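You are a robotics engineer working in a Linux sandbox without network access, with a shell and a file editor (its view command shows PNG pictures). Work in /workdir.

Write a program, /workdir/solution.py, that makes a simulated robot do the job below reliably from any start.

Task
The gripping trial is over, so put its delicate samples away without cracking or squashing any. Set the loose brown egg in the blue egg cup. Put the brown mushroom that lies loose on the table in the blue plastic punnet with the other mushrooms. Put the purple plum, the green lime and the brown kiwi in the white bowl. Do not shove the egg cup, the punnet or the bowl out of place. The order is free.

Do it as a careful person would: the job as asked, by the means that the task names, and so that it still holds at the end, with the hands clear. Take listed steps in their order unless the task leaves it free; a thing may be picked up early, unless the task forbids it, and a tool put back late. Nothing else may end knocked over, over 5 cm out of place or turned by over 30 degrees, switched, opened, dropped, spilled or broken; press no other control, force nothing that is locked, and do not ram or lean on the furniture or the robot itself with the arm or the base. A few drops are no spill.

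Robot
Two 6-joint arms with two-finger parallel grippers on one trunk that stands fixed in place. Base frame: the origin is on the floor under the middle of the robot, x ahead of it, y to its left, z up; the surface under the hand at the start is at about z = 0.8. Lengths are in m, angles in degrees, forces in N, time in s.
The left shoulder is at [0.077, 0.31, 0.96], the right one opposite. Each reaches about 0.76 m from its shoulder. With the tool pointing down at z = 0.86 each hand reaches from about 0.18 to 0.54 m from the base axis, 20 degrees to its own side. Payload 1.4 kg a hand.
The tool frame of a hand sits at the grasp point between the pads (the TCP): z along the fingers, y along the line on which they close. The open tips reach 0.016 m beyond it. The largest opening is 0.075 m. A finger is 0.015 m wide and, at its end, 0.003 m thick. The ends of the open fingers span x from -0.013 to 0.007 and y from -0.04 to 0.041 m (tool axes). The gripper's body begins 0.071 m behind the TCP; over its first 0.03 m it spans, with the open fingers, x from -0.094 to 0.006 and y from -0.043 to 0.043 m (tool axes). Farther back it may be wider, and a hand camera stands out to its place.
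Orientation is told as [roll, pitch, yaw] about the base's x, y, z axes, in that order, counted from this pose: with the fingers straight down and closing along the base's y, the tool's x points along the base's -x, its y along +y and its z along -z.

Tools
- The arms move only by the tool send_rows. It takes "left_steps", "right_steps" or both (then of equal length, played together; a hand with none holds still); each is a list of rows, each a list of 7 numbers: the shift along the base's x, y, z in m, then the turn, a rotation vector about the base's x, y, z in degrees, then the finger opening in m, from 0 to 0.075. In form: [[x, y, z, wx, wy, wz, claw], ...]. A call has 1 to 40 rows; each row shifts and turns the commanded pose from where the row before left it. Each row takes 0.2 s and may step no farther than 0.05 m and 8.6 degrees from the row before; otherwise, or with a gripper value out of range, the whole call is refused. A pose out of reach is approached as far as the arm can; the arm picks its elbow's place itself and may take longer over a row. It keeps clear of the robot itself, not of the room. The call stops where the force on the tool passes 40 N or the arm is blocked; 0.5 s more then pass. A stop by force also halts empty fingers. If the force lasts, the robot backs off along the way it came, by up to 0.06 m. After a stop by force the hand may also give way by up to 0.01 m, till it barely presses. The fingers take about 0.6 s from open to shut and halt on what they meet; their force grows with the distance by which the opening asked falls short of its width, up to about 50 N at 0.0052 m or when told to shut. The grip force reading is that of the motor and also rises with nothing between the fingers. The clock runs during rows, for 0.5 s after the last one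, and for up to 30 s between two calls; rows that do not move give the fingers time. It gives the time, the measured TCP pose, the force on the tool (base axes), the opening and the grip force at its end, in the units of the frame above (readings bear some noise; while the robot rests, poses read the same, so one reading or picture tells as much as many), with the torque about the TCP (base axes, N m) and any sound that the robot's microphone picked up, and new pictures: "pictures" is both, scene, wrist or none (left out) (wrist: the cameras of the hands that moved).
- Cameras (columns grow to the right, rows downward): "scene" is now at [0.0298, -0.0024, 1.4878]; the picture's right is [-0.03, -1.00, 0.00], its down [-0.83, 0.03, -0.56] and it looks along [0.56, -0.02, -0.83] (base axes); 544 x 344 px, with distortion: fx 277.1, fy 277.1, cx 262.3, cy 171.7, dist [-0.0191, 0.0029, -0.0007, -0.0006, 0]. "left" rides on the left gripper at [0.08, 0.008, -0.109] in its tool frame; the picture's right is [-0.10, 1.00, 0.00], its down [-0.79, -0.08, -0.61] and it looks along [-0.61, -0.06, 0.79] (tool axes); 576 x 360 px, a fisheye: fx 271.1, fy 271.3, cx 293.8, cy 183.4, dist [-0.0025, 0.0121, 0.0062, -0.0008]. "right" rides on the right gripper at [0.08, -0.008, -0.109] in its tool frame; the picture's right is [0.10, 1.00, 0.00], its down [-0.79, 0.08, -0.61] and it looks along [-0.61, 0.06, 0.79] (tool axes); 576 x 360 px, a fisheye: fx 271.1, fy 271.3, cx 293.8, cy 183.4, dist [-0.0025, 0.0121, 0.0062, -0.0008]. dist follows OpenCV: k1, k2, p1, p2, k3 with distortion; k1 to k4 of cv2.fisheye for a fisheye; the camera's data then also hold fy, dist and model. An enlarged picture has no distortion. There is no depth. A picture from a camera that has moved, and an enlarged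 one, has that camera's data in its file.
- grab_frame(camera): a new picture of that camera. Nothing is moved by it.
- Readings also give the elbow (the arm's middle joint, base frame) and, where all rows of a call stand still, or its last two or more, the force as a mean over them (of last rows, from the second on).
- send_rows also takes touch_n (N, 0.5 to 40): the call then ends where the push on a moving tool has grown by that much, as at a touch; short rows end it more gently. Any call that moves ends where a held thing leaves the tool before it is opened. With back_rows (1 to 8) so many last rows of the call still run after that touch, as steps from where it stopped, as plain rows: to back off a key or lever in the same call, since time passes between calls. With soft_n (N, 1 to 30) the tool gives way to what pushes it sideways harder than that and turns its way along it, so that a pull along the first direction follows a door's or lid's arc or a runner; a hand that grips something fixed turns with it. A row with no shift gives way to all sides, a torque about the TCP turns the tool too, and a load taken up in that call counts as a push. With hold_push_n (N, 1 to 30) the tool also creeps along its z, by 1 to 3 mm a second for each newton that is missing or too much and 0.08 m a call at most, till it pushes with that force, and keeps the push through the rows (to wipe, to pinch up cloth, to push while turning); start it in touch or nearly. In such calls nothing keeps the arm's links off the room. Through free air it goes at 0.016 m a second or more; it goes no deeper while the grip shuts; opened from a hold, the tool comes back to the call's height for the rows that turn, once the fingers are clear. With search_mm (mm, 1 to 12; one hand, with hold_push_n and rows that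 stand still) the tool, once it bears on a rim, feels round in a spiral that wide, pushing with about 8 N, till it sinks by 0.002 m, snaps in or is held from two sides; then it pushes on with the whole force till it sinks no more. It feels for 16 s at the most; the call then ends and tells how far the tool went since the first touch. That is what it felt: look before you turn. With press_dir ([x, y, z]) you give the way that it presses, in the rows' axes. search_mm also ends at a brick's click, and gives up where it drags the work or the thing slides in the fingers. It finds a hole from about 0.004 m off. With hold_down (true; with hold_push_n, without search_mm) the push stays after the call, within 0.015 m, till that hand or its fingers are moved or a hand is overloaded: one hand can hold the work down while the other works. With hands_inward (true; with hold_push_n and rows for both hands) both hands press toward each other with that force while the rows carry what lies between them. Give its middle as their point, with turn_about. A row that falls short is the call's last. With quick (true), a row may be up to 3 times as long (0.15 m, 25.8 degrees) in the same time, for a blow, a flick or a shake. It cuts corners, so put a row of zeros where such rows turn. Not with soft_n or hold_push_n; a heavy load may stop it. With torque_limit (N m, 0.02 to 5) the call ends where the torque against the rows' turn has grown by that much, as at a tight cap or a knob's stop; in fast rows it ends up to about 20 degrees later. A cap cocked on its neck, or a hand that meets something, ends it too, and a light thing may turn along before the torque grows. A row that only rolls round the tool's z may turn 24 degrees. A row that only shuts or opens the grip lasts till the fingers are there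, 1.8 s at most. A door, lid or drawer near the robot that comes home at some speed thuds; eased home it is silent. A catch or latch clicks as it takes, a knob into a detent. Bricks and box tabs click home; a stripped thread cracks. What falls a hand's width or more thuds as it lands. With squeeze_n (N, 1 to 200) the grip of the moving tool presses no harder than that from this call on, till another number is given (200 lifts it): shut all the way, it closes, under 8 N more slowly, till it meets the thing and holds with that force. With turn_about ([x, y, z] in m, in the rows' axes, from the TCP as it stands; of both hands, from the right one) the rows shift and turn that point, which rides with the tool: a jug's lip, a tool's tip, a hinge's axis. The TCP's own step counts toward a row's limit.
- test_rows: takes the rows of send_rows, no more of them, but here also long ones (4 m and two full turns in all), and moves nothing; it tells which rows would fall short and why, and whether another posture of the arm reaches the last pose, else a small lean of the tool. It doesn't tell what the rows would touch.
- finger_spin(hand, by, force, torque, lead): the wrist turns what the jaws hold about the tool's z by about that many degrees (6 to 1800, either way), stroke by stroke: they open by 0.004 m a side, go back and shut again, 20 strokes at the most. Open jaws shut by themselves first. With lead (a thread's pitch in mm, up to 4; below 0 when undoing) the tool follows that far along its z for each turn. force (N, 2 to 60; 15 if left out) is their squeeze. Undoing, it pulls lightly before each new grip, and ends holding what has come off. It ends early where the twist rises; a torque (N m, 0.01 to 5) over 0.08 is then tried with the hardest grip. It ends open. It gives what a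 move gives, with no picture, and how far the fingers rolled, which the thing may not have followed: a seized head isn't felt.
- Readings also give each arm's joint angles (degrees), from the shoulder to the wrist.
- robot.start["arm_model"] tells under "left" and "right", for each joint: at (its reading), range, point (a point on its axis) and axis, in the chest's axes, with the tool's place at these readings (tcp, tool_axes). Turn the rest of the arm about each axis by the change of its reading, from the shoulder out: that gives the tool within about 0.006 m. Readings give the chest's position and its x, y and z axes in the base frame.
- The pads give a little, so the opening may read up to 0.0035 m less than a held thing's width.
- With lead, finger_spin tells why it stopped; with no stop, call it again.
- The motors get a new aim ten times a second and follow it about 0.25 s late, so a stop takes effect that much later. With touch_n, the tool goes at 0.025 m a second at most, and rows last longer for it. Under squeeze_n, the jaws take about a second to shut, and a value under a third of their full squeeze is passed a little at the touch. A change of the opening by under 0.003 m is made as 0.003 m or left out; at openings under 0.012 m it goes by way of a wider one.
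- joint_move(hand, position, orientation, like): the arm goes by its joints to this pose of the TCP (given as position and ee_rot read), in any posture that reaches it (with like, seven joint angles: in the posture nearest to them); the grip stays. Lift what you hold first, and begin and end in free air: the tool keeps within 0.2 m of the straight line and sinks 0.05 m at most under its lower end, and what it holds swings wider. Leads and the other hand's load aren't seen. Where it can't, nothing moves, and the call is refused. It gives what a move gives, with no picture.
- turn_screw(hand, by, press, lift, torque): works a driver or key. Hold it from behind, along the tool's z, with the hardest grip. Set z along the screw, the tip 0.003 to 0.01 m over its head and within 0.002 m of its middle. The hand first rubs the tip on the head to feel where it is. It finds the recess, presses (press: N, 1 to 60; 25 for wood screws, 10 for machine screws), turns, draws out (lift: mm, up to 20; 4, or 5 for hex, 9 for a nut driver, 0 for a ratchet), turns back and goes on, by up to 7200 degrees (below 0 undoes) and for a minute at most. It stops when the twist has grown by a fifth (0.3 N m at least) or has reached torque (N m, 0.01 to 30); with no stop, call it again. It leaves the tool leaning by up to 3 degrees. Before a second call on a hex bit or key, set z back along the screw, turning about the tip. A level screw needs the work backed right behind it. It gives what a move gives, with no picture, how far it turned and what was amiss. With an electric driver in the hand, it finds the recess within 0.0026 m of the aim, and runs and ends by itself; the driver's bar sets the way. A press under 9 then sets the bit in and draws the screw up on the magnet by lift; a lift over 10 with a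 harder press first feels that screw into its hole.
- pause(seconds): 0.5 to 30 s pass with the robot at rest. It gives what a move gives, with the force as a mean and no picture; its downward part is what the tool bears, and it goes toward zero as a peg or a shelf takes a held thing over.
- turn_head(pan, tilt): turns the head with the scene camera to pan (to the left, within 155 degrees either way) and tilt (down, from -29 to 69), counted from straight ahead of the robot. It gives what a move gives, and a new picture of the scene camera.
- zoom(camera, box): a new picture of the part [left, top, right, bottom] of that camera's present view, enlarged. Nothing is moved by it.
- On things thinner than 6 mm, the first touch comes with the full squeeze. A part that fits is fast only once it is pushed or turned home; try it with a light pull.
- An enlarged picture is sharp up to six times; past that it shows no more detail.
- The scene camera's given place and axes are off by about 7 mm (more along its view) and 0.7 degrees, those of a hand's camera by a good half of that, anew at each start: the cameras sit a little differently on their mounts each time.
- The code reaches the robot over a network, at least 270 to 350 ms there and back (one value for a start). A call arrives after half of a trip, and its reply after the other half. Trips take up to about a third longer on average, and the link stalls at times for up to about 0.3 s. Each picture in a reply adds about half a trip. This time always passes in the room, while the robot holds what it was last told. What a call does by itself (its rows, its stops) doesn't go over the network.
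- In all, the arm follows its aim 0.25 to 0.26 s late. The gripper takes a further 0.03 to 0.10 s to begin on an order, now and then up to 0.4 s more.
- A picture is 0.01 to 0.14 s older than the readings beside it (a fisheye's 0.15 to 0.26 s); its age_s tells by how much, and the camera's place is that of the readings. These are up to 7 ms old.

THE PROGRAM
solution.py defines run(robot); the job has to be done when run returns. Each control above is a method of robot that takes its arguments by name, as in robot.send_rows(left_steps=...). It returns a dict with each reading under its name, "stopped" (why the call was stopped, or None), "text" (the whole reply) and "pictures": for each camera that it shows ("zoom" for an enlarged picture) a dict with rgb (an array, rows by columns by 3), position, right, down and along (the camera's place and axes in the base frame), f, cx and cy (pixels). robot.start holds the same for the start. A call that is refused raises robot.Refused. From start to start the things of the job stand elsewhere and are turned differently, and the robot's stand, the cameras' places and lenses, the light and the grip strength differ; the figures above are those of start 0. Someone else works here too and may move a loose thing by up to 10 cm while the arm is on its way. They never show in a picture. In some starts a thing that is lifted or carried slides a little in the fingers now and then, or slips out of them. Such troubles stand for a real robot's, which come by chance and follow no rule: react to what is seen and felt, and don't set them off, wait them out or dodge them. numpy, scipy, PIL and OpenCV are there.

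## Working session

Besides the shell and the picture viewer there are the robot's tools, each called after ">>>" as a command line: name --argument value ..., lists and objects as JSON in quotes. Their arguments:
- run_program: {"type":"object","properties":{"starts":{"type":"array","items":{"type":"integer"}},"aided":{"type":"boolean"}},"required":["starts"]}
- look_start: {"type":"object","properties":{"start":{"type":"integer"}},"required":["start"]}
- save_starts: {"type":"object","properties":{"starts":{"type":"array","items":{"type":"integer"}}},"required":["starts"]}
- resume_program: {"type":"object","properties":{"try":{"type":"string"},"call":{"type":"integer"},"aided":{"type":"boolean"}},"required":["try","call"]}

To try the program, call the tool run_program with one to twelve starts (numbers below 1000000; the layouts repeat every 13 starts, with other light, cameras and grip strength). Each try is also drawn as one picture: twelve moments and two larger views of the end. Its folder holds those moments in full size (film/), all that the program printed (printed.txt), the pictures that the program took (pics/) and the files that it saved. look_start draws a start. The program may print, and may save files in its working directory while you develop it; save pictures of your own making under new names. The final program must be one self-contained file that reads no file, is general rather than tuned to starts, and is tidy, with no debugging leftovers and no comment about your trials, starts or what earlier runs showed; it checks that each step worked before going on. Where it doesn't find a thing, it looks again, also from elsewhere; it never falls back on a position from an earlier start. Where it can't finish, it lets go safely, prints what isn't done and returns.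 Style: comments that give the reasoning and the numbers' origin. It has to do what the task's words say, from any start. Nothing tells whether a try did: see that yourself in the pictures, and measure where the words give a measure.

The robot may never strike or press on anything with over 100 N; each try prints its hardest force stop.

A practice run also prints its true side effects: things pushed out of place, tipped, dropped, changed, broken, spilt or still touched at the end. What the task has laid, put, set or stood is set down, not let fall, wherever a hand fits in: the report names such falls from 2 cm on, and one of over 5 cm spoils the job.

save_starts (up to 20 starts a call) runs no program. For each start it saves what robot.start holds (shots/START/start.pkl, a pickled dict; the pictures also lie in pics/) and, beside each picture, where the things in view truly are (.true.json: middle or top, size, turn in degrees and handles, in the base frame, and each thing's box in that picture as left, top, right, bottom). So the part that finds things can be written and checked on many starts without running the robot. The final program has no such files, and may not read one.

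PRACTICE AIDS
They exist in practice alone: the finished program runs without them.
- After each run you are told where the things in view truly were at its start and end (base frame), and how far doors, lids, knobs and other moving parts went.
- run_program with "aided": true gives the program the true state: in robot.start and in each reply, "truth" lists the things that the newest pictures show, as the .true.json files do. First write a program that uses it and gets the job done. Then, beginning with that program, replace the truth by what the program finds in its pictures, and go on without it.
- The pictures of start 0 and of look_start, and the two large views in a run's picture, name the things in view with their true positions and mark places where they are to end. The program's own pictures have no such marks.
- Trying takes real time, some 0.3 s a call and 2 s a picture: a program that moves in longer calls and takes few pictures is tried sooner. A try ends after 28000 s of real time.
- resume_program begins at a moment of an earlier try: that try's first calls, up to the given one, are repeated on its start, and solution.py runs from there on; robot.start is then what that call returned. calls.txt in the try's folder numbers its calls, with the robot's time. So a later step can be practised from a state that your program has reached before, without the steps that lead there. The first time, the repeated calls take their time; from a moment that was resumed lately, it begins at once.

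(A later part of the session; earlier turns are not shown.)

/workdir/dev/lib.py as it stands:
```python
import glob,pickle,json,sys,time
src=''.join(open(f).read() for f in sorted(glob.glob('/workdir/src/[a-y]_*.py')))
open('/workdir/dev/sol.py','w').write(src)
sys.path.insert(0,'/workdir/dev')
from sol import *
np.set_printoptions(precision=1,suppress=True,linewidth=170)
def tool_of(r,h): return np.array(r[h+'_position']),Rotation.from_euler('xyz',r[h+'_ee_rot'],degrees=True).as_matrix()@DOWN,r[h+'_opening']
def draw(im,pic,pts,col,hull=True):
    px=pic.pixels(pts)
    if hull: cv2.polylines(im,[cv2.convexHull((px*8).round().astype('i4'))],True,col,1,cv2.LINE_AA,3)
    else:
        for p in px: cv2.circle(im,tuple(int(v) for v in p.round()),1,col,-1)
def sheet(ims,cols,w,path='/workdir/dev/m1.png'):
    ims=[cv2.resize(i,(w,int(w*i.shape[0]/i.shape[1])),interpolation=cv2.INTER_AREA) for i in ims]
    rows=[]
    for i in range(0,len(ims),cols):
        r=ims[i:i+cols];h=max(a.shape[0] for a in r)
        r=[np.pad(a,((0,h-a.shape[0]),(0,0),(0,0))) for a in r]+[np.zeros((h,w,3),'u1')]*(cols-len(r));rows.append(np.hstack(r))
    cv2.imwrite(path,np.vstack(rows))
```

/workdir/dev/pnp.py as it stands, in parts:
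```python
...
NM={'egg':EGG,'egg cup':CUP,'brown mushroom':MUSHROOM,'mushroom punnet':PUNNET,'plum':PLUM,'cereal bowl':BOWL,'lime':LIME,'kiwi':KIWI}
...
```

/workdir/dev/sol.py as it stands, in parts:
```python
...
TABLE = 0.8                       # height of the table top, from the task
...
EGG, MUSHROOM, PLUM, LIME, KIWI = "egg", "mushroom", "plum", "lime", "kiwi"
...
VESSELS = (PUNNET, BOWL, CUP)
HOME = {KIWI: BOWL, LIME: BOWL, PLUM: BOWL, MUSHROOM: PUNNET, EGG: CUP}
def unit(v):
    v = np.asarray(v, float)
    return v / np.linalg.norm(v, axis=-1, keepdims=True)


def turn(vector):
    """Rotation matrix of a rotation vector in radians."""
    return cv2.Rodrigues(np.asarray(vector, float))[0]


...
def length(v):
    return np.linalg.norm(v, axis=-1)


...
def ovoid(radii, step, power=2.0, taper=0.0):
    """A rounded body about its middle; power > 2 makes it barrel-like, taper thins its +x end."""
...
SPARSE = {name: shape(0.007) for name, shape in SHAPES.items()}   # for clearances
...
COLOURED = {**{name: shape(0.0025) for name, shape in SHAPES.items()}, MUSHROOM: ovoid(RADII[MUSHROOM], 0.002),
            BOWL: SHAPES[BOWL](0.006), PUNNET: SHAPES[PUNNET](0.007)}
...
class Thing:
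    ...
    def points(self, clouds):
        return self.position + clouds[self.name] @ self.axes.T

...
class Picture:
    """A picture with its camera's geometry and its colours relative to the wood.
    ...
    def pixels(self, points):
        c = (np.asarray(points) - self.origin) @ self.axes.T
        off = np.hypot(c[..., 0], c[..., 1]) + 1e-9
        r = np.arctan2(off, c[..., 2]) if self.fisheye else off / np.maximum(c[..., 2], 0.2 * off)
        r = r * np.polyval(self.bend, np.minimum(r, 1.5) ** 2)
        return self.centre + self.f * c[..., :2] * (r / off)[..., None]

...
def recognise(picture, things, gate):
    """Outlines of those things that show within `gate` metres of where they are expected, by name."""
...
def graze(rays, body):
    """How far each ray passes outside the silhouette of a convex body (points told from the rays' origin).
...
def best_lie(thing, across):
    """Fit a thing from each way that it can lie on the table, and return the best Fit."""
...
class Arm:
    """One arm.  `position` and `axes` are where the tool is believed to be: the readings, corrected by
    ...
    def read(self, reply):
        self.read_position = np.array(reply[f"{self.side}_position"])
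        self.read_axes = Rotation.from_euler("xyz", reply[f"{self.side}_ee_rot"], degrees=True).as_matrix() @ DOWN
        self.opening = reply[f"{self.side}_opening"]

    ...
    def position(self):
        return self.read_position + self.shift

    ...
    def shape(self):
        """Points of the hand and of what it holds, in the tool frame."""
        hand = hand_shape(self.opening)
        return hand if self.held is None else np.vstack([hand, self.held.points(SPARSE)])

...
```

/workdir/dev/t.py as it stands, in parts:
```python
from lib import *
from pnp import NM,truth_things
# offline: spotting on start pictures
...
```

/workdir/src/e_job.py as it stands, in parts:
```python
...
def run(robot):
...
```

>>> run_program --starts '[0]' --aided true

```text
start 0: the program ran to its end; ended at 1178 s after 730 calls; force stops 0; side effects: none; picture: runs/008_start0/film.png
truly, at the start (base frame, m): egg middle [0.486, 0.345, 0.819], turned 170.0 degrees; egg cup middle [0.469, 0.204, 0.831], turned -169.0 degrees; brown mushroom middle [0.377, 0.164, 0.819], turned -33.0 degrees; mushroom punnet middle [0.578, 0.07, 0.825], turned -90.0 degrees; plum middle [0.553, -0.389, 0.827]; cereal bowl middle [0.581, -0.185, 0.834], turned 90.0 degrees; lime middle [0.442, -0.404, 0.824]; kiwi middle [0.404, -0.179, 0.823]; small brown mushroom middle [0.553, 0.009, 0.821], turned -50.0 degrees; small brown mushroom middle [0.583, 0.045, 0.82], turned 42.0 degrees; white mushroom middle [0.62, 0.04, 0.818], turned -132.0 degrees; small brown mushroom middle [0.556, 0.133, 0.82], turned 109.0 degrees
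truly, at the end (base frame, m): egg middle [0.613, 0.086, 0.824], turned 129.0 degrees; egg cup middle [0.469, 0.204, 0.831], turned -169.0 degrees; brown mushroom middle [0.546, 0.075, 0.822], turned -11.0 degrees; mushroom punnet middle [0.578, 0.07, 0.825], turned -90.0 degrees; plum middle [0.563, -0.201, 0.834]; cereal bowl middle [0.582, -0.185, 0.834], turned 90.0 degrees; lime middle [0.446, -0.504, 0.824]; kiwi middle [0.591, -0.16, 0.845]; gauge power key middle [0.478, -0.914, 0.995], slid to -0.0 (shut 0.0, open 0.002); gauge zero key middle [0.478, -0.946, 0.995], slid to -0.0 (shut 0.0, open 0.002); force gauge middle [0.511, -0.93, 1.042], slid to -0.0 (shut 0.0, open 0.065); left soft finger tip middle [0.705, -0.704, 0.908], turned to -0.0 degrees (shut 0.0, open 40.0); left soft finger upper link middle [0.705, -0.703, 0.885], turned to -0.1 degrees (shut 0.0, open 40.0); left soft finger lower link middle [0.705, -0.703, 0.862], turned to -0.1 degrees (shut 0.0, open 40.0); left soft finger root middle [0.705, -0.703, 0.839], turned to -0.2 degrees (shut 0.0, open 40.0)
truly, parts that move: force gauge slides from 0 (shut) to 65 (open) mm: -0 at the start, -0 to -0 on the way, -0 at the end; left soft finger upper link turns from 0 (shut) to 40 (open) degrees: -0.1 at the start, -0.1 to -0.1 on the way, -0.1 at the end; left soft finger tip turns from 0 (shut) to 40 (open) degrees: -0 at the start, -0 to -0 on the way, -0 at the end; left soft finger lower link turns from 0 (shut) to 40 (open) degrees: -0.1 at the start, -0.1 to -0.1 on the way, -0.1 at the end; left soft finger root turns from 0 (shut) to 40 (open) degrees: -0.2 at the start, -0.2 to -0.2 on the way, -0.2 at the end; right soft finger tip turns from 0 (shut) to 40 (open) degrees: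 -0 at the start, -0 to -0 on the way, -0 at the end; right soft finger upper link turns from 0 (shut) to 40 (open) degrees: -0.1 at the start, -0.1 to -0.1 on the way, -0.1 at the end; right soft finger lower link turns from 0 (shut) to 40 (open) degrees: -0.1 at the start, -0.1 to -0.1 on the way, -0.1 at the end
the bowl is not where it was; looking again
the bowl is not where it was; looking again
the bowl is not where it was; looking again
the bowl is not where it was; looking again
the bowl is not where it was; looking again
the bowl is not where it was; looking again
the egg is not to be seen; looking again
the egg is not to be seen; looking again
the bowl is not where it was; looking again
the bowl is not where it was; looking again
the bowl is not where it was; looking again
the bowl is not where it was; looking again
the egg is not to be seen; looking again
the egg is not to be seen; looking again
the bowl is not where it was; looking again
the bowl is not where it was; looking again
the egg is not to be seen; looking again
the egg is not to be seen; looking again
the kiwi is in the bowl
NOT DONE: the lime is not in the bowl
the plum is in the bowl
the mushroom is in the punnet
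NOT DONE: the egg is not in the egg cup
```

```bash
cd /workdir; grep -v '^     [a-z ]*\[' runs/008_start0/notes.txt | head -70 | cut -c1-250; head -10 runs/008_start0/notes.txt
```

```text
#13 t=10 SURVEY cpu1.0 done [] {'punnet': 5, 'bowl': 0, 'egg cup': 0}
   cost left kiwi inf cpu0.2
   cost right kiwi 6.6 cpu1.0
        fit bowl:25/1.0/22 egg c:44/1.0/1 kiwi:65/0.5/2 lime:80/0.4/1 plum:80/0.7/2 mushr:80/0.5/1 egg:60/0.9/2
        fit egg c:44/1.0/0 kiwi:66/0.5/2 lime:80/0.4/0 plum:80/0.7/2 mushr:80/0.4/0 egg:60/1.0/1
#16 t=21 look right kiwi cpu0.3 at[ 397.3 -200.1  899.6][22.  4.  1.] shift[ -0.  -11.3  -1.3] twist[-0.3  0.5 -2.4] h22/d-8 err[-1.1 -9.1  0.6]
        fit egg c:42/1.0/3 kiwi:60/0.4/1 lime:69/3.3/1 plum:67/0.7/2 mushr:80/0.5/1 egg:47/0.6/2
        fit egg c:42/1.0/1 kiwi:59/0.5/1 lime:69/3.2/0 plum:67/0.7/1 mushr:80/0.5/1 egg:47/0.6/1
#21 t=27 look right kiwi cpu0.3 at[ 400.2 -189.7  861.2][26.  6.  0.] shift[  0.  -12.3  -1.5] twist[ 0.2  0.1 -2.1] h21/d-9 err[ -0.7 -10.7   0.6]
#27 t=36 ARRIVED kiwi cpu1.2 at[ 401.4 -190.1  827.3][25.  5.  0.]
#30 TOOK kiwi opening 0.0503 held [0.1 0.  2.9]
        fit punne:54/0.4/3 bowl:25/0.2/14
        fit punne:54/0.3/1 bowl:25/0.1/1
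#33 t=49 look right bowl cpu0.2 at[ 596.3 -200.2  921.7][12. 37.  0.] shift[ 3.3 -7.5 -2.9] twist[ 1.1 -0.5 -0.7] h0/d-0 err[  4.6 -10.3   0. ] held[0.2 0.4 3.7] err[ 3.2 -9.4 -1.3]
        fit punne:36/0.3/1
        fit punne:36/0.4/0
  ! look the bowl is not where it was
  ! approach the bowl is not where it was
        fit punne:41/0.8/2 bowl:48/2.4/1
        fit punne:41/0.7/1 bowl:48/2.3/1
#42 t=67 look right None cpu0.2 at[ 405.7 -101.7  913.1][-70.   3.   1.] shift[-14.9 -14.   -5.1] twist[ 0.7 -3.  -1.2] held[1.9 0.6 1.8] err[-18.3  -7.7   0.1]
        fit punne:33/1.3/3
        fit punne:33/0.9/1
#47 t=74 look right None cpu0.2 at[423.3 -95.2 856.3][-70.   0.   0.] shift[-12.  -11.4  -5.5] twist[ 0.9 -2.7 -1.2] held[1.6 0.2 1.4] err[-14.1  -6.7  -0.1]
#53 t=82 ARRIVED None cpu1.6 at[420.  -96.2 826.7][-70.  -0.   0.]
  ! move the bowl is not where it was
#62 t=94 SURVEY cpu0.4 done [] {'punnet': 5, 'bowl': 0, 'egg cup': 0}
   cost left kiwi inf cpu0.2
   cost right kiwi 7.0 cpu0.8
        fit punne:57/0.5/2 mushr:47/0.8/1 kiwi:78/0.6/1
        fit punne:57/0.4/0 mushr:47/0.7/0 kiwi:63/0.3/0
#65 t=104 look right kiwi cpu0.2 at[ 437.  -108.8  913.9][103.  16.   3.] shift[ -5.9 -10.2  -3.6] twist[ 0.   1.  -2.3] h109/d-1 err[-4.5 -6.8  0.6]
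        fit punne:37/0.2/1 kiwi:73/0.5/1
        fit punne:37/0.2/0 kiwi:67/0.4/0
#70 t=111 look right kiwi cpu0.2 at[427.8 -97.2 862.6][106.  15.  -1.] shift[-7.4 -9.5 -2.4] twist[-0.3  0.5 -2.1] h108/d-2 err[-4.  -7.6  0.5]
#76 t=120 ARRIVED kiwi cpu1.0 at[432.  -97.7 830. ][105.  15.  -0.]
#79 TOOK kiwi opening 0.0495 held [-0.9  0.   7.5]
        fit punne:33/0.5/2 bowl:30/0.6/3 plum:53/0.8/2
        fit punne:33/0.4/1 bowl:30/0.4/0 plum:53/0.9/1
#83 t=137 look right bowl cpu0.2 at[ 575.  -180.2  929.2][-3. 36. -0.] shift[-5.3 -3.6 -0.7] twist[ 0.5 -0.1 -2.5] h0/d-0 err[-4.3 -6.8  0.1] held[0.3 0.3 6.7] err[-8.3 -5.2  0.6]
        fit punne:33/0.2/2 plum:80/3.6/3
        fit punne:33/0.3/1 plum:80/3.0/2
  ! look the bowl is not where it was
  ! approach the bowl is not where it was
        fit punne:13/1.9/1 bowl:63/1.0/1 egg c:45/0.8/3 mushr:80/0.4/2 egg:34/2.0/2
        fit punne:13/1.8/1 bowl:63/0.8/1 egg c:45/0.8/1 mushr:80/0.4/1 egg:34/2.5/1
#90 t=150 look right None cpu0.3 at[416.1 -90.1 925.4][30.  9. -1.] shift[-6.5 -3.6  1.4] twist[-1.4  0.3 -3.6] held[-1.1  0.3  8.3] err[-7.9 -3.9  4.4]
        fit bowl:53/0.8/1 egg c:42/1.2/4 mushr:80/0.4/2 egg:53/1.3/4
        fit bowl:53/0.8/0 mushr:80/0.4/1 egg:53/1.0/1
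#95 t=157 look right None cpu0.2 at[416.5 -87.6 865.3][32. 12.  1.] shift[-7.1 -6.5  1.6] twist[-0.6  0.4 -3. ] held[-0.8  0.1  8. ] err[-8.5 -6.2  3.7]
#99 t=164 ARRIVED None cpu1.8 at[418.1 -84.6 835.4][31. 10.  0.]
  ! move the bowl is not where it was
#108 t=176 SURVEY cpu0.3 done [] {'punnet': 5, 'bowl': 0, 'egg cup': 0}
   cost left lime inf cpu0.1
   cost right lime 5.9 cpu1.0
        fit egg c:56/0.9/2 lime:80/0.3/1 plum:52/0.6/1 mushr:80/0.7/2
        fit egg c:56/0.9/0 lime:77/0.3/0 mushr:80/0.7/0
#111 t=184 look right lime cpu0.2 at[ 436.5 -417.7  906.3][45.  7. -1.] shift[-4.5 -8.8 -0.4] twist[ 0.3 -0.8 -2.5] h34/d0 err[-0.9 -7.6 -0.7]
        fit egg c:59/0.7/2 lime:80/0.3/1 mushr:80/0.5/1
        fit egg c:59/0.8/1 lime:77/0.3/0 mushr:80/0.5/0
#116 t=190 look right lime cpu0.2 at[ 439.3 -411.7  859.7][45.  4.  1.] shift[-3.9 -8.2 -0.7] twist[-0.1  0.1 -2.4] h34/d-1 err[-1.8 -8.8 -0.6]
#122 t=199 ARRIVED lime cpu1.2 at[ 439.8 -414.8  827.3][45.  5. -1.]
#125 TOOK lime opening 0.0456 held [-1.8  0.   1.8]
        fit punne:53/0.4/1 bowl:29/0.2/1
        fit punne:53/0.3/0 bowl:29/0.3/0
#128 t=212 look right bowl cpu0.1 at[ 581.4 -191.   917.9][11. 37.  0.] shift[-2.2 -5.5 -2.5] twist[ 1.1 -0.3 -2.1] h0/d-0 err[-1.7 -5.5  0. ] held[-3.5 -0.4  9.3] err[ 4.6 -4.7 -6.4]
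        fit punne:52/0.4/0
        fit punne:52/0.4/0
  ! look the bowl is not where it was
  ! approach the bowl is not where it was
#13 t=10 SURVEY cpu1.0 done [] {'punnet': 5, 'bowl': 0, 'egg cup': 0}
      punnet [573.8  63.8 800. ] h0/d-0 err[-4.2 -6.2  0. ]
      bowl [ 579.7 -192.   800. ] h0/d-0 err[-1.3 -7.   0. ]
      egg cup [464.9 197.2 800. ] h0/d-0 err[-4.1 -6.8  0. ]
      kiwi [ 401.7 -184.7  823.5] h23/d-5 err[-2.3 -5.7  0.5]
      lime [ 440.6 -411.   823.4] h41/d-0 err[-1.4 -7.  -0.6]
      plum [ 553.4 -398.1  824. ] h-91/d66 err[ 0.4 -9.1 -3. ]
      mushroom [371.6 155.9 826. ] h-0/d-0 err[-5.4 -8.1 -0. ]
      egg [479.  335.6 821.1] h85/d8 err[-7.  -9.4  2.1]
   cost left kiwi inf cpu0.2
```

View /workdir/runs/008_start0/film.png

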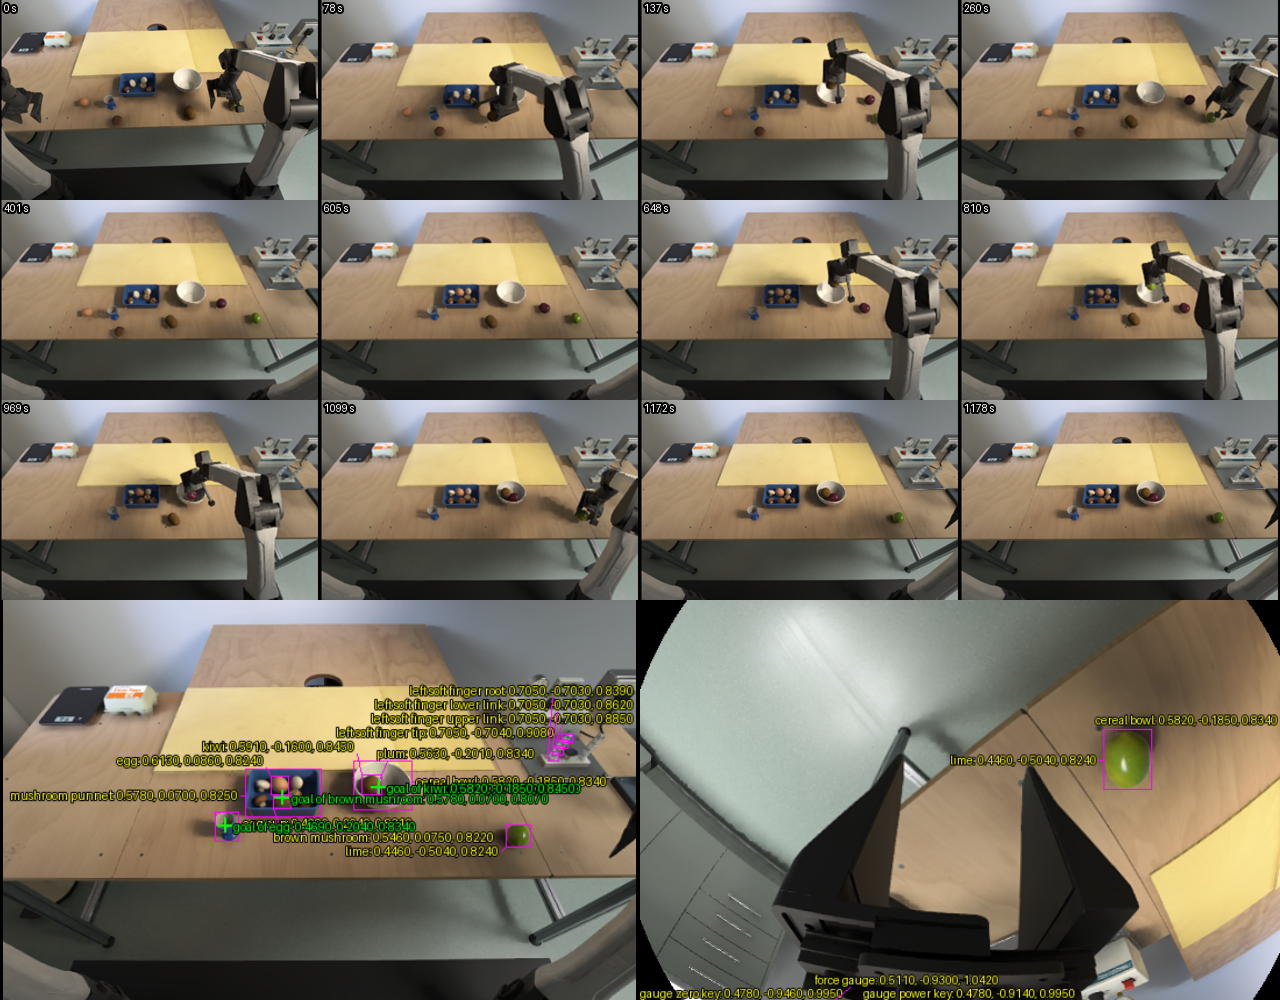

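```bash
cd /workdir; grep -v '^        fit' runs/008_start0/notes.txt | awk '/cost left mushroom/{f=1} f' | head -62 | cut -c1-250; tail -1 runs/008_start0/notes.txt; du -sh runs/008_start0/*; df -h /workdir | tail -1
cat >> dev/lib.py <<'E'
def load(run):
    d=glob.glob(f'/workdir/runs/*{run}')[-1] if not run.startswith('/') else run
    log=pickle.load(open(d+'/log.pkl','rb'))
    for k,kw,r in log:
        for p in r.get('pictures',{}).values():
            if isinstance(p['rgb'],bytes): p['rgb']=cv2.imdecode(np.frombuffer(p['rgb'],'u1'),1)
    return log
def pics(log,ns,cols=3,w=480):
    ims=[]
    for n in ns:
        for p in log[n][2].get('pictures',{}).values():
            im=p['rgb'][...,::-1].copy();cv2.putText(im,str(n),(5,20),0,.7,(0,255,0),2);ims.append(im)
    sheet(ims,cols,w)
E

```

```text
   cost left mushroom 10.1 cpu1.6
   cost right mushroom 14.5 cpu0.5
#304 t=490 look left mushroom cpu0.3 at[365.3 150.2 905.6][-47.   6.   1.] shift[ -5.8 -14.7   1.9] twist[ 0.1 -1.5  2.6] h0/d1 err[-6.5 -4.5  0.2]
#309 t=496 look left mushroom cpu0.3 at[368.2 161.4 859.5][-48.   5.   1.] shift[ -5.5 -15.8   2.1] twist[ 1.  -1.6  4.3] h0/d1 err[-5.5 -6.3 -0. ]
#313 t=504 ARRIVED mushroom cpu2.5 at[371.3 159.1 826.6][-50.   5.   0.]
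#316 TOOK mushroom opening 0.0429 held [-1.8  0.  -0.5]
#320 t=517 look left punnet cpu0.4 at[520.7  75.7 914.6][-11.  31.  -4.] shift[-11.5 -13.3  -1.6] twist[-3.5 -2.7  3. ] h0/d-0 err[-0.4 -7.1  0.2] held[-9.3 -0.8  5.4] err[ -4.9 -10.1 -11.3]
#323 t=523 look left punnet cpu0.3 at[541.4  70.8 883.2][-10.  28.   1.] shift[-12.5 -11.9  -1.8] twist[-3.  -3.1  3.1] h0/d-0 err[-0.4 -6.7  0.2] held[-11.8  -1.9   9. ] err[ -1.4 -10.5 -11.3]
#328 t=531 ARRIVED punnet cpu3.3 at[538.6  77.3 852. ][-9. 29. -0.]
      release [552.9  73.  849.8] h45/d-19 err[ -1.1  -9.  -12.2] true [554.  82. 862.] 20
#336 t=543 SURVEY cpu0.4 done [] {'punnet': 7, 'bowl': 0, 'egg cup': 0}
      punnet [574.4  63.  800. ] h1/d-0 err[-3.6 -7.   0. ]
      bowl [ 577.4 -193.7  800. ] h0/d-0 err[-3.6 -8.7 -0. ]
      egg cup [463.5 201.2 799.8] h0/d-0 err[-5.5 -2.8 -0.2]
      kiwi [422.9 -81.3 822.7] h47/d-4 err[-4.1 -4.3 -0.3]
      lime [ 437.5 -499.6  821. ] h-33/d13 err[ -5.5 -10.6  -3. ]
      plum [ 504.1 -355.3  823.7] h138/d64 err[ 0.1 -4.3  0.7]
      mushroom [477.5 333.2 822.9] h178/d76 err[-67.5 258.2  -6.1]
   cost left mushroom 23.5 cpu0.9
   cost right mushroom inf cpu0.1
#339 t=550 look left mushroom cpu0.2 at[462.2 332.1 910.4][10. 19.  3.] shift[-16.8 -10.7  -2. ] twist[  1.3 -10.8   2.4] h-141/d77 err[-69.9 258.9  -5.7]
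#344 t=556 look left mushroom cpu0.2 at[474.8 334.8 859.4][11. 15.  0.] shift[-14.4 -10.   -2. ] twist[  1.6 -10.9   2.9] h-104/d73 err[-76.2 258.1  -5.6]
#352 t=567 ARRIVED mushroom cpu1.3 at[465.8 332.7 827.3][10. 15. -0.]
#355 TOOK mushroom opening 0.0554 held [-0.7  0.   4.7]
#358 t=580 look left punnet cpu0.2 at[604.7  77.8 930.7][-25.  47.  -7.] shift[ -3.5 -12.8   5.8] twist[-2.2 -2.4  1. ] h0/d-0 err[-1.9 -7.7  0. ] held[ 5.7 -1.5  5.5] err[58.8  0.5 94.1]
#363 t=587 look left punnet cpu0.2 at[600.3  69.  894.3][-26.  54.  -0.] shift[ -4.7 -12.9   8.6] twist[-3.4 -3.3  0.3] h-0/d-0 err[-1.  -7.5  0. ] held[ 7.7 -1.8  2.8] err[52.5 -6.8 57.4]
#367 t=594 ARRIVED punnet cpu1.9 at[600.3  67.7 858.4][-25.  52.   0.]
      release [597.2  67.1 850.6] h-46/d45 err[52.2 -7.9 21.6] true [545.  75. 829.] 53
#376 t=607 SURVEY cpu0.4 done ['mushroom'] {'punnet': 6, 'bowl': 0, 'egg cup': 0}
      punnet [574.4  63.4 800. ] h1/d-0 err[-3.6 -6.6  0. ]
      bowl [ 579.1 -194.8  800. ] h0/d-0 err[-1.9 -9.8 -0. ]
      egg cup [458.7 201.4 799.8] h0/d-0 err[-10.3  -2.6  -0.2]
      kiwi [423.1 -83.6 823.5] h33/d-3 err[-3.9 -6.6  0.5]
      lime [ 437.5 -499.6  821. ] h-33/d13 err[ -5.5 -10.6  -3. ]
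      plum [ 501.3 -357.   823.9] h142/d64 err[-2.7 -6.   0.9]
  ! move the egg is not to be seen
#378 t=610 SURVEY cpu0.3 done ['mushroom'] {'punnet': 6, 'bowl': 0, 'egg cup': 0}
      punnet [574.4  63.7 800. ] h1/d-0 err[-3.6 -6.3  0. ]
      bowl [ 579.1 -194.8  800. ] h0/d-0 err[-1.9 -9.8 -0. ]
      egg cup [458.7 201.4 799.8] h0/d-0 err[-10.3  -2.6  -0.2]
      kiwi [423.1 -83.6 823.5] h33/d-3 err[-3.9 -6.6  0.5]
      lime [ 437.5 -499.6  821. ] h-33/d13 err[ -5.5 -10.6  -3. ]
      plum [ 501.3 -357.   823.9] h142/d64 err[-2.7 -6.   0.9]
  ! move the egg is not to be seen
#382 t=612 SURVEY cpu0.4 done ['mushroom'] {'punnet': 6, 'bowl': 0, 'egg cup': 0}
      punnet [574.2  63.5 800. ] h0/d-0 err[-3.8 -6.5  0. ]
      bowl [ 579.1 -194.8  800. ] h0/d-0 err[-1.9 -9.8 -0. ]
      egg cup [458.7 201.4 799.8] h0/d-0 err[-10.3  -2.6  -0.2]
      kiwi [422.9 -83.6 823.5] h33/d-3 err[-4.1 -6.6  0.5]
      lime [ 437.5 -499.6  821. ] h-33/d13 err[ -5.5 -10.6  -3. ]
      plum [ 501.3 -357.   823.9] h149/d68 err[-2.7 -6.   0.9]
   cost left kiwi inf cpu0.2
   cost right kiwi 6.5 cpu0.9
#385 t=621 look right kiwi cpu0.2 at[418.6 -88.1 906.5][35.  6. -5.] shift[-6.1  1.2  0.1] twist[-4.3  0.9 -3.3] h31/d-3 err[-8.4 -3.5  0.5]
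#390 t=628 look right kiwi cpu0.2 at[414.1 -81.7 862.4][35. 12.  0.] shift[-8.6  0.9 -0.7] twist[-3.5  0.8 -3.3] h31/d-2 err[-8.9 -2.4  0.5]
#395 t=635 ARRIVED kiwi cpu0.9 at[414.6 -81.5 825.1][35. 10.  0.]
#398 TOOK kiwi opening 0.0491 held [-5.1  0.   2.3]
#401 t=648 look right bowl cpu0.2 at[ 591.1 -201.6  920.3][13. 39.  4.] shift[-0.2 -6.9 -2.5] twist[ 1.1  0.1 -1.3] h0/d-0 err[ 0.8 -9.5  0. ] held[-7.2 -0.4  3.6] err[ 1.  -9.3 -2.1]
  ! look the bowl is not where it was
  ! approach the bowl is not where it was
#411 t=663 look right None cpu0.3 at[406.7 -98.9 926.5][29.  9. -2.] shift[-6.8 -6.8  4.4] twist[-1.4  0.7 -2.4] held[-7.4 -0.   4.4] err[-7.2 -6.2  4.3]
#416 t=669 look right None cpu0.2 at[411.4 -99.8 858.9][30. 11.  1.] shift[-8.2 -8.9  5.1] twist[-0.8  1.2 -2. ] held[-6.7  0.3  4.3] err[-8.3 -8.9  4. ]
real 2451
16K	runs/008_start0/calls.txt
2.7M	runs/008_start0/film
1.4M	runs/008_start0/film.png
71M	runs/008_start0/log.pkl
40K	runs/008_start0/notes.txt
71M	runs/008_start0/pics
4.0K	runs/008_start0/printed.txt
72K	runs/008_start0/solution.py
/dev/vda        252G  1.8G   80G   3% /
```

```bash
cd /workdir/dev; cat > t2.py <<'E'
from lib import *
log=load('008_start0')
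print([(i,log[i][0]) for i in list(range(31,38))+list(range(314,337))])
pics(log,[33,37,305,308,309,314,319,320,322,323,329,335],3,470)
E
python t2.py
```

```text
[(31, 'send_rows'), (32, 'send_rows'), (33, 'grab_frame'), (34, 'send_rows'), (35, 'send_rows'), (36, 'send_rows'), (37, 'send_rows'), (314, 'grab_frame'), (315, 'send_rows'), (316, 'send_rows'), (317, 'send_rows'), (318, 'send_rows'), (319, 'grab_frame'), (320, 'zoom'), (321, 'send_rows'), (322, 'send_rows'), (323, 'grab_frame'), (324, 'send_rows'), (325, 'send_rows'), (326, 'send_rows'), (327, 'send_rows'), (328, 'send_rows'), (329, 'grab_frame'), (330, 'send_rows'), (331, 'send_rows'), (332, 'send_rows'), (333, 'send_rows'), (334, 'turn_head'), (335, 'zoom'), (336, 'zoom')]
```

View /workdir/dev/m1.png

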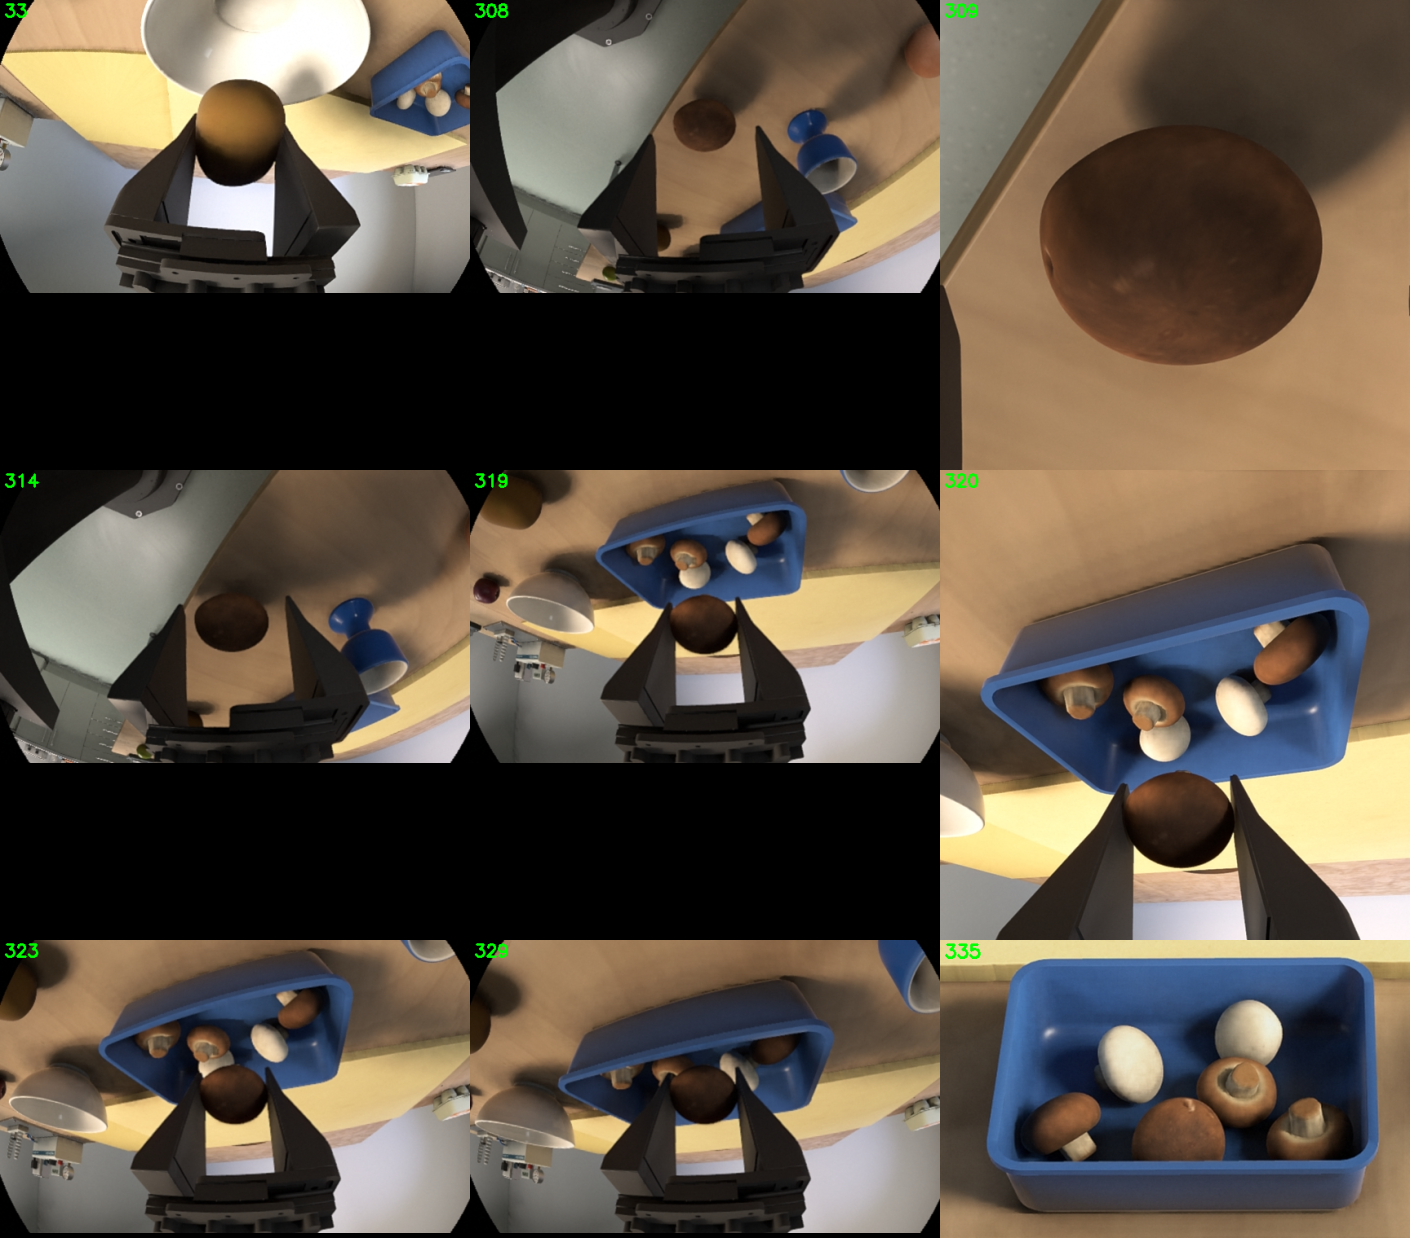

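```bash
cd /workdir/dev; cat >> lib.py <<'E'
from pnp import NM
def true_things(th):
    W={}
    for t in th:
        if t['name'] in NM:
            n=NM[t['name']];p=np.array(t['centre'])
            if n in VESSELS: p[2]=TABLE
            if n==MUSHROOM and t.get('tilt',0)<25: p[2]+=0.007
            W[n]=Thing(n,p)
    return W
class FakeRobot:
    def __init__(s,log): s.start=log[0][2]
def views(run):
    """yield (n, camera, Picture, arm, truth things, wide picture)"""
    log=load(run);arms={h:Arm(FakeRobot(log),h) for h in('left','right')};W={};wide=None
    for n,(k,kw,r) in enumerate(log):
        if 'left_position' in r:
            for a in arms.values(): a.read(r)
        W={**W,**true_things(r.get('truth') or [])}
        if n and r.get('pictures'):
            cam=kw.get('camera','scene');arm=arms.get(cam);d=list(r['pictures'].values())[0]
            yield n,cam,k=='zoom',d,arm,W
E
sed -i 's/^from pnp import NM$/NM={"egg":EGG,"egg cup":CUP,"brown mushroom":MUSHROOM,"mushroom punnet":PUNNET,"plum":PLUM,"cereal bowl":BOWL,"lime":LIME,"kiwi":KIWI}/' lib.py
cat > t2.py <<'E'
from lib import *
ims={};
for n,cam,z,d,arm,W in views('008_start0'):
    if not z: wd=d;wide=None;continue
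    wide=wide or Picture(wd,arm=arm)
    p=Picture(d,wide.wood,arm)
    t=min(W.values(),key=lambda t:length(p.pixels(t.position+[0,0,.03*(t.name in VESSELS)])-np.array(p.size[::-1])/2))
    key=(t.name,cam=='scene')
    if len(ims.setdefault(key,[]))>=(2 if t.name in HOME and cam!='scene' else 1) or t.position[2]>.83 or (t.name in VESSELS and cam!='scene'): continue
    o=recognise(p,list(W.values()),0.04).get(t.name)
    if o is None: continue
    r=best_lie(replace(t,outlines=(o,)),0.015);f=r.things[0]
    im=d['rgb'][...,::-1].copy();im=(255*(im/255.)**.7).astype('u1');draw(im,p,f.points(COLOURED),(0,255,0));draw(im,p,o.origin+o.rays,(0,0,255),False)
    if cam=='scene' and t.name in HOME: im=im[:,99:445]
    ims[key].append(cv2.resize(im,(400,400)) if im.shape[0]==im.shape[1] else im);print(n,t.name,cam,round(r.cost,1),round(r.misses[0]*1000,2),(f.position-t.position)*1000)
sheet([i for k in sorted(ims) for i in ims[k]],5,330)
for t in load('008_start0')[0][2]['truth']: print({k:v for k,v in t.items() if k in('name','size','tilt','foot_top_z')})
E
python t2.py
```

```text
6 punnet scene 35.0 1.01 [-4.2 -6.2  0. ]
7 bowl scene 26.2 0.37 [-1.3 -7.   0. ]
8 egg cup scene 1.0 0.14 [-4.1 -6.8 -0. ]
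9 kiwi scene 11.5 0.5 [-2.3 -5.7  0.5]
10 lime scene 3.5 0.27 [-1.4 -6.9 -0.6]
11 plum scene 19.9 0.35 [ 0.3 -8.9 -2.9]
12 mushroom scene 3.3 0.09 [-5.4 -8.1 -0. ]
13 egg scene 1.5 0.14 [-7.  -9.4  2.1]
16 kiwi right 19.6 0.53 [-0.4  3.2  0.7]
21 kiwi right 18.1 0.46 [0.2 1.9 0.8]
111 lime right 9.9 0.27 [ 2.1  1.  -0.6]
116 lime right 11.9 0.31 [ 2.3 -0.3 -0.5]
205 plum right 42.9 0.28 [-3.5  3.2  1.8]
210 plum right 45.6 0.22 [-4.   1.2  3.2]
304 mushroom left 4.5 0.09 [-2.9 10.6 -0.3]
309 mushroom left 4.5 0.11 [-1.8  9.8 -0.4]
339 egg left 9.9 0.2 [-7.5 -0.8  1.8]
344 egg left 9.5 0.21 [-3.8 -0.5  1.7]
{'name': 'egg', 'size': [0.043, 0.043, 0.057], 'tilt': 98, 'foot_top_z': [0.788, 0.851]}
{'name': 'egg cup', 'size': [0.05, 0.05, 0.062], 'tilt': 0, 'foot_top_z': [0.8, 0.862]}
{'name': 'brown mushroom', 'size': [0.049, 0.048, 0.038], 'tilt': 0, 'foot_top_z': [0.8, 0.838]}
{'name': 'mushroom punnet', 'size': [0.18, 0.13, 0.05], 'tilt': 0, 'foot_top_z': [0.8, 0.85]}
{'name': 'plum'}
{'name': 'cereal bowl', 'size': [0.15, 0.148, 0.068], 'tilt': 0, 'foot_top_z': [0.8, 0.868]}
{'name': 'lime'}
{'name': 'kiwi'}
{'name': 'small brown mushroom', 'size': [0.045, 0.044, 0.035], 'tilt': 166, 'foot_top_z': [0.798, 0.844]}
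{'name': 'small brown mushroom', 'size': [0.04, 0.041, 0.032], 'tilt': 161, 'foot_top_z': [0.797, 0.843]}
{'name': 'white mushroom', 'size': [0.039, 0.038, 0.03], 'tilt': 53, 'foot_top_z': [0.791, 0.845]}
{'name': 'small brown mushroom', 'size': [0.042, 0.045, 0.034], 'tilt': 52, 'foot_top_z': [0.785, 0.855]}
```

View /workdir/dev/m1.png

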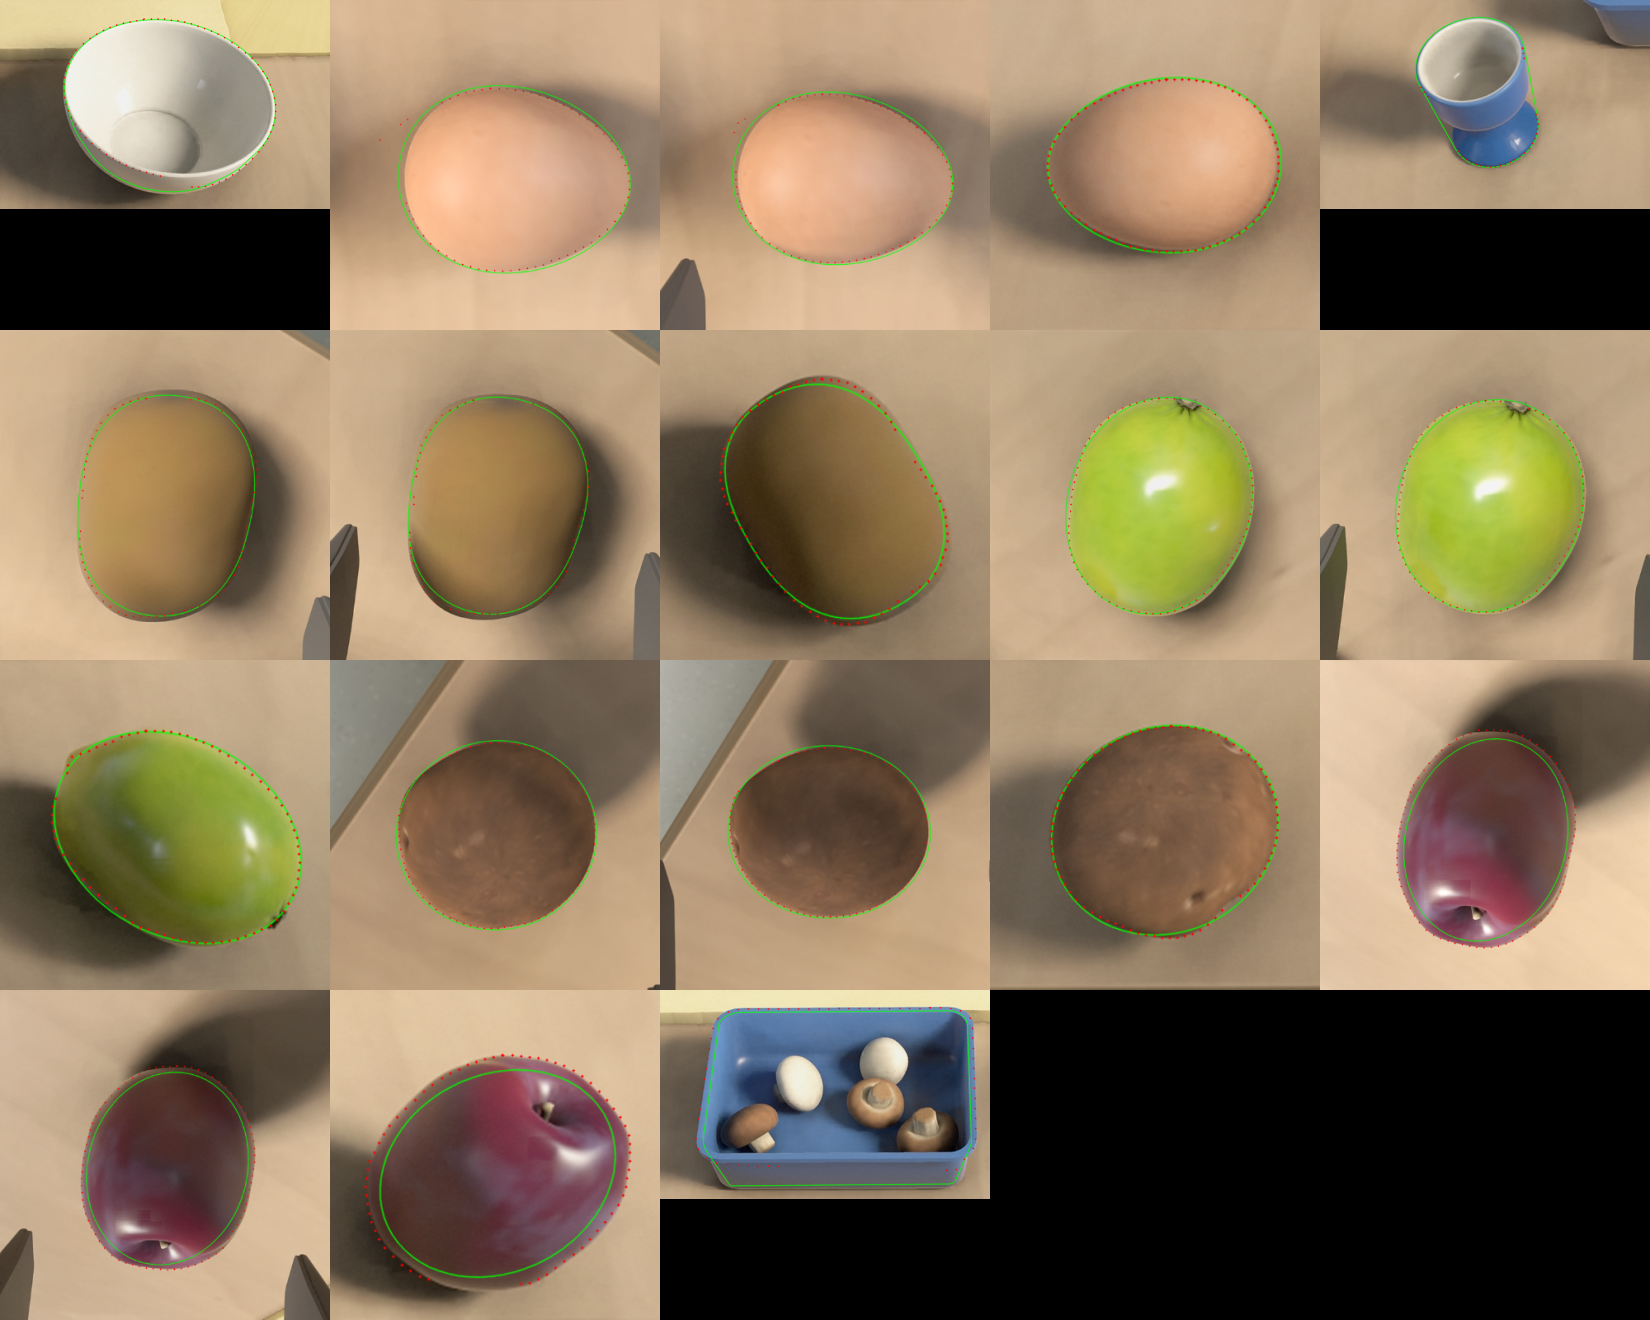

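```bash
cd /workdir/dev; cat > shapes.py <<'E'
from lib import *
import sol
from scipy.optimize import minimize
D={}
for n,cam,z,d,arm,W in views('008_start0'):
    if not z: wd=d;wide=None;continue
    t=min(W.values(),key=lambda t:length(unit(t.position+[0,0,.03*(t.name in VESSELS)]-d['position'])-d['along']))
    if t.name not in HOME or t.position[2]>.8295 or (t.name in(EGG,MUSHROOM) and t.position[0]>.5) or sum((c=='scene')==(cam=='scene') for c,_ in D.get(t.name,[]))>=5: continue
    wide=wide or Picture(wd,arm=arm);p=Picture(d,wide.wood,arm)
    o=recognise(p,list(W.values()),0.04).get(t.name)
    if o is None or len(o.rays)<60: continue
    D.setdefault(t.name,[]).append((cam,replace(t,outlines=(o,))))
P0={EGG:[28,21,21,2,.2],KIWI:[33,26,24,2.7,0],PLUM:[25,24,27,2.5,0],LIME:[29,24.5,23.5,2.1,0],MUSHROOM:[24.3,24.3,12.5,2.1,0]}
for name,L in D.items():
    def setp(p): 
        if name in(EGG,MUSHROOM): p=p.copy();p[2 if name==EGG else 1]=p[1 if name==EGG else 0]
        if name==PLUM: sol.COLOURED[name]=ovoid(p[[2,1,0]]/1000,.003,p[3],p[4])[:,::-1]
        else: sol.COLOURED[name]=ovoid(p[:3]/1000,.003,p[3],p[4])
        if name!=MUSHROOM: sol.SPARSE[name]=sol.COLOURED[name]
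    p=np.array(P0[name],float);setp(p)
    for it in range(3):
        T=[(c,best_lie(t,0.015).things[0]) for c,t in L]
        def res(x):
            setp(x[:5]);out=[(x[:5]-P0[name])/[3,3,3,1,.2]]
            for i,(c,t) in enumerate(T):
                y=x[5+6*i:11+6*i];o=t.outlines[0];ax=turn(y[3:]*.1)@t.axes;pts=t.position+y[:3]*.001+sol.COLOURED[name]@ax.T
                low=pts[:,2].min()-(0.8 if name!=MUSHROOM else .8135)
                out+=[graze(o.rays,pts-o.origin)[0]/0.001,[low/(0.0005 if c=='scene' else .004)],y[3:5]*.5,y[5:]*.1]
            return np.concatenate(out)
        from scipy.optimize import least_squares
        r=least_squares(res,np.r_[p,np.zeros(6*len(T))],loss='soft_l1',f_scale=.5,max_nfev=12,diff_step=None);p=r.x[:5];setp(p)
    print(name,len(L),p.round(2).tolist(),round(r.cost/len(L),1),[round(t.position[2],4) for c,t in T][:4],[round(t.position[2],4) for c,t in L][:4])
E
time python shapes.py; grep TOOK ../runs/008_start0/notes.txt | awk '{print $3,$5}' | sort | tr '\n' ' '
```

```text
kiwi 4 [32.46, 25.85, 20.94, 3.22, 0.01] 3.8 [np.float64(0.8212), np.float64(0.8213), np.float64(0.8213), np.float64(0.8214)] [np.float64(0.823), np.float64(0.823), np.float64(0.823), np.float64(0.823)]
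lime 5 [28.26, 23.6, 22.12, 2.78, -0.03] 1.8 [np.float64(0.8218), np.float64(0.822), np.float64(0.8219), np.float64(0.822)] [np.float64(0.824), np.float64(0.824), np.float64(0.824), np.float64(0.824)]
plum 5 [24.16, 23.29, 29.0, 2.35, -0.01] 4.0 [np.float64(0.8292), np.float64(0.8291), np.float64(0.8289), np.float64(0.8286)] [np.float64(0.827), np.float64(0.827), np.float64(0.823), np.float64(0.823)]
mushroom 2 [24.02, 24.3, 12.62, 1.91, -0.03] 0.5 [np.float64(0.826), np.float64(0.8259)] [np.float64(0.826), np.float64(0.826)]
egg 2 [28.46, 20.68, 21.0, 2.01, 0.17] 4.6 [np.float64(0.8204), np.float64(0.8205)] [np.float64(0.819), np.float64(0.819)]
kiwi 0.0491 kiwi 0.0495 kiwi 0.0499 kiwi 0.0503 kiwi 0.0507 lime 0.0452 lime 0.0452 lime 0.0456 lime 0.0464 lime 0.0464 lime 0.0468 mushroom 0.0429 mushroom 0.0554 plum 0.0386 plum 0.0456 plum 0.0484 
real	0m10.280s
user	0m13.913s
sys	0m0.407s
```

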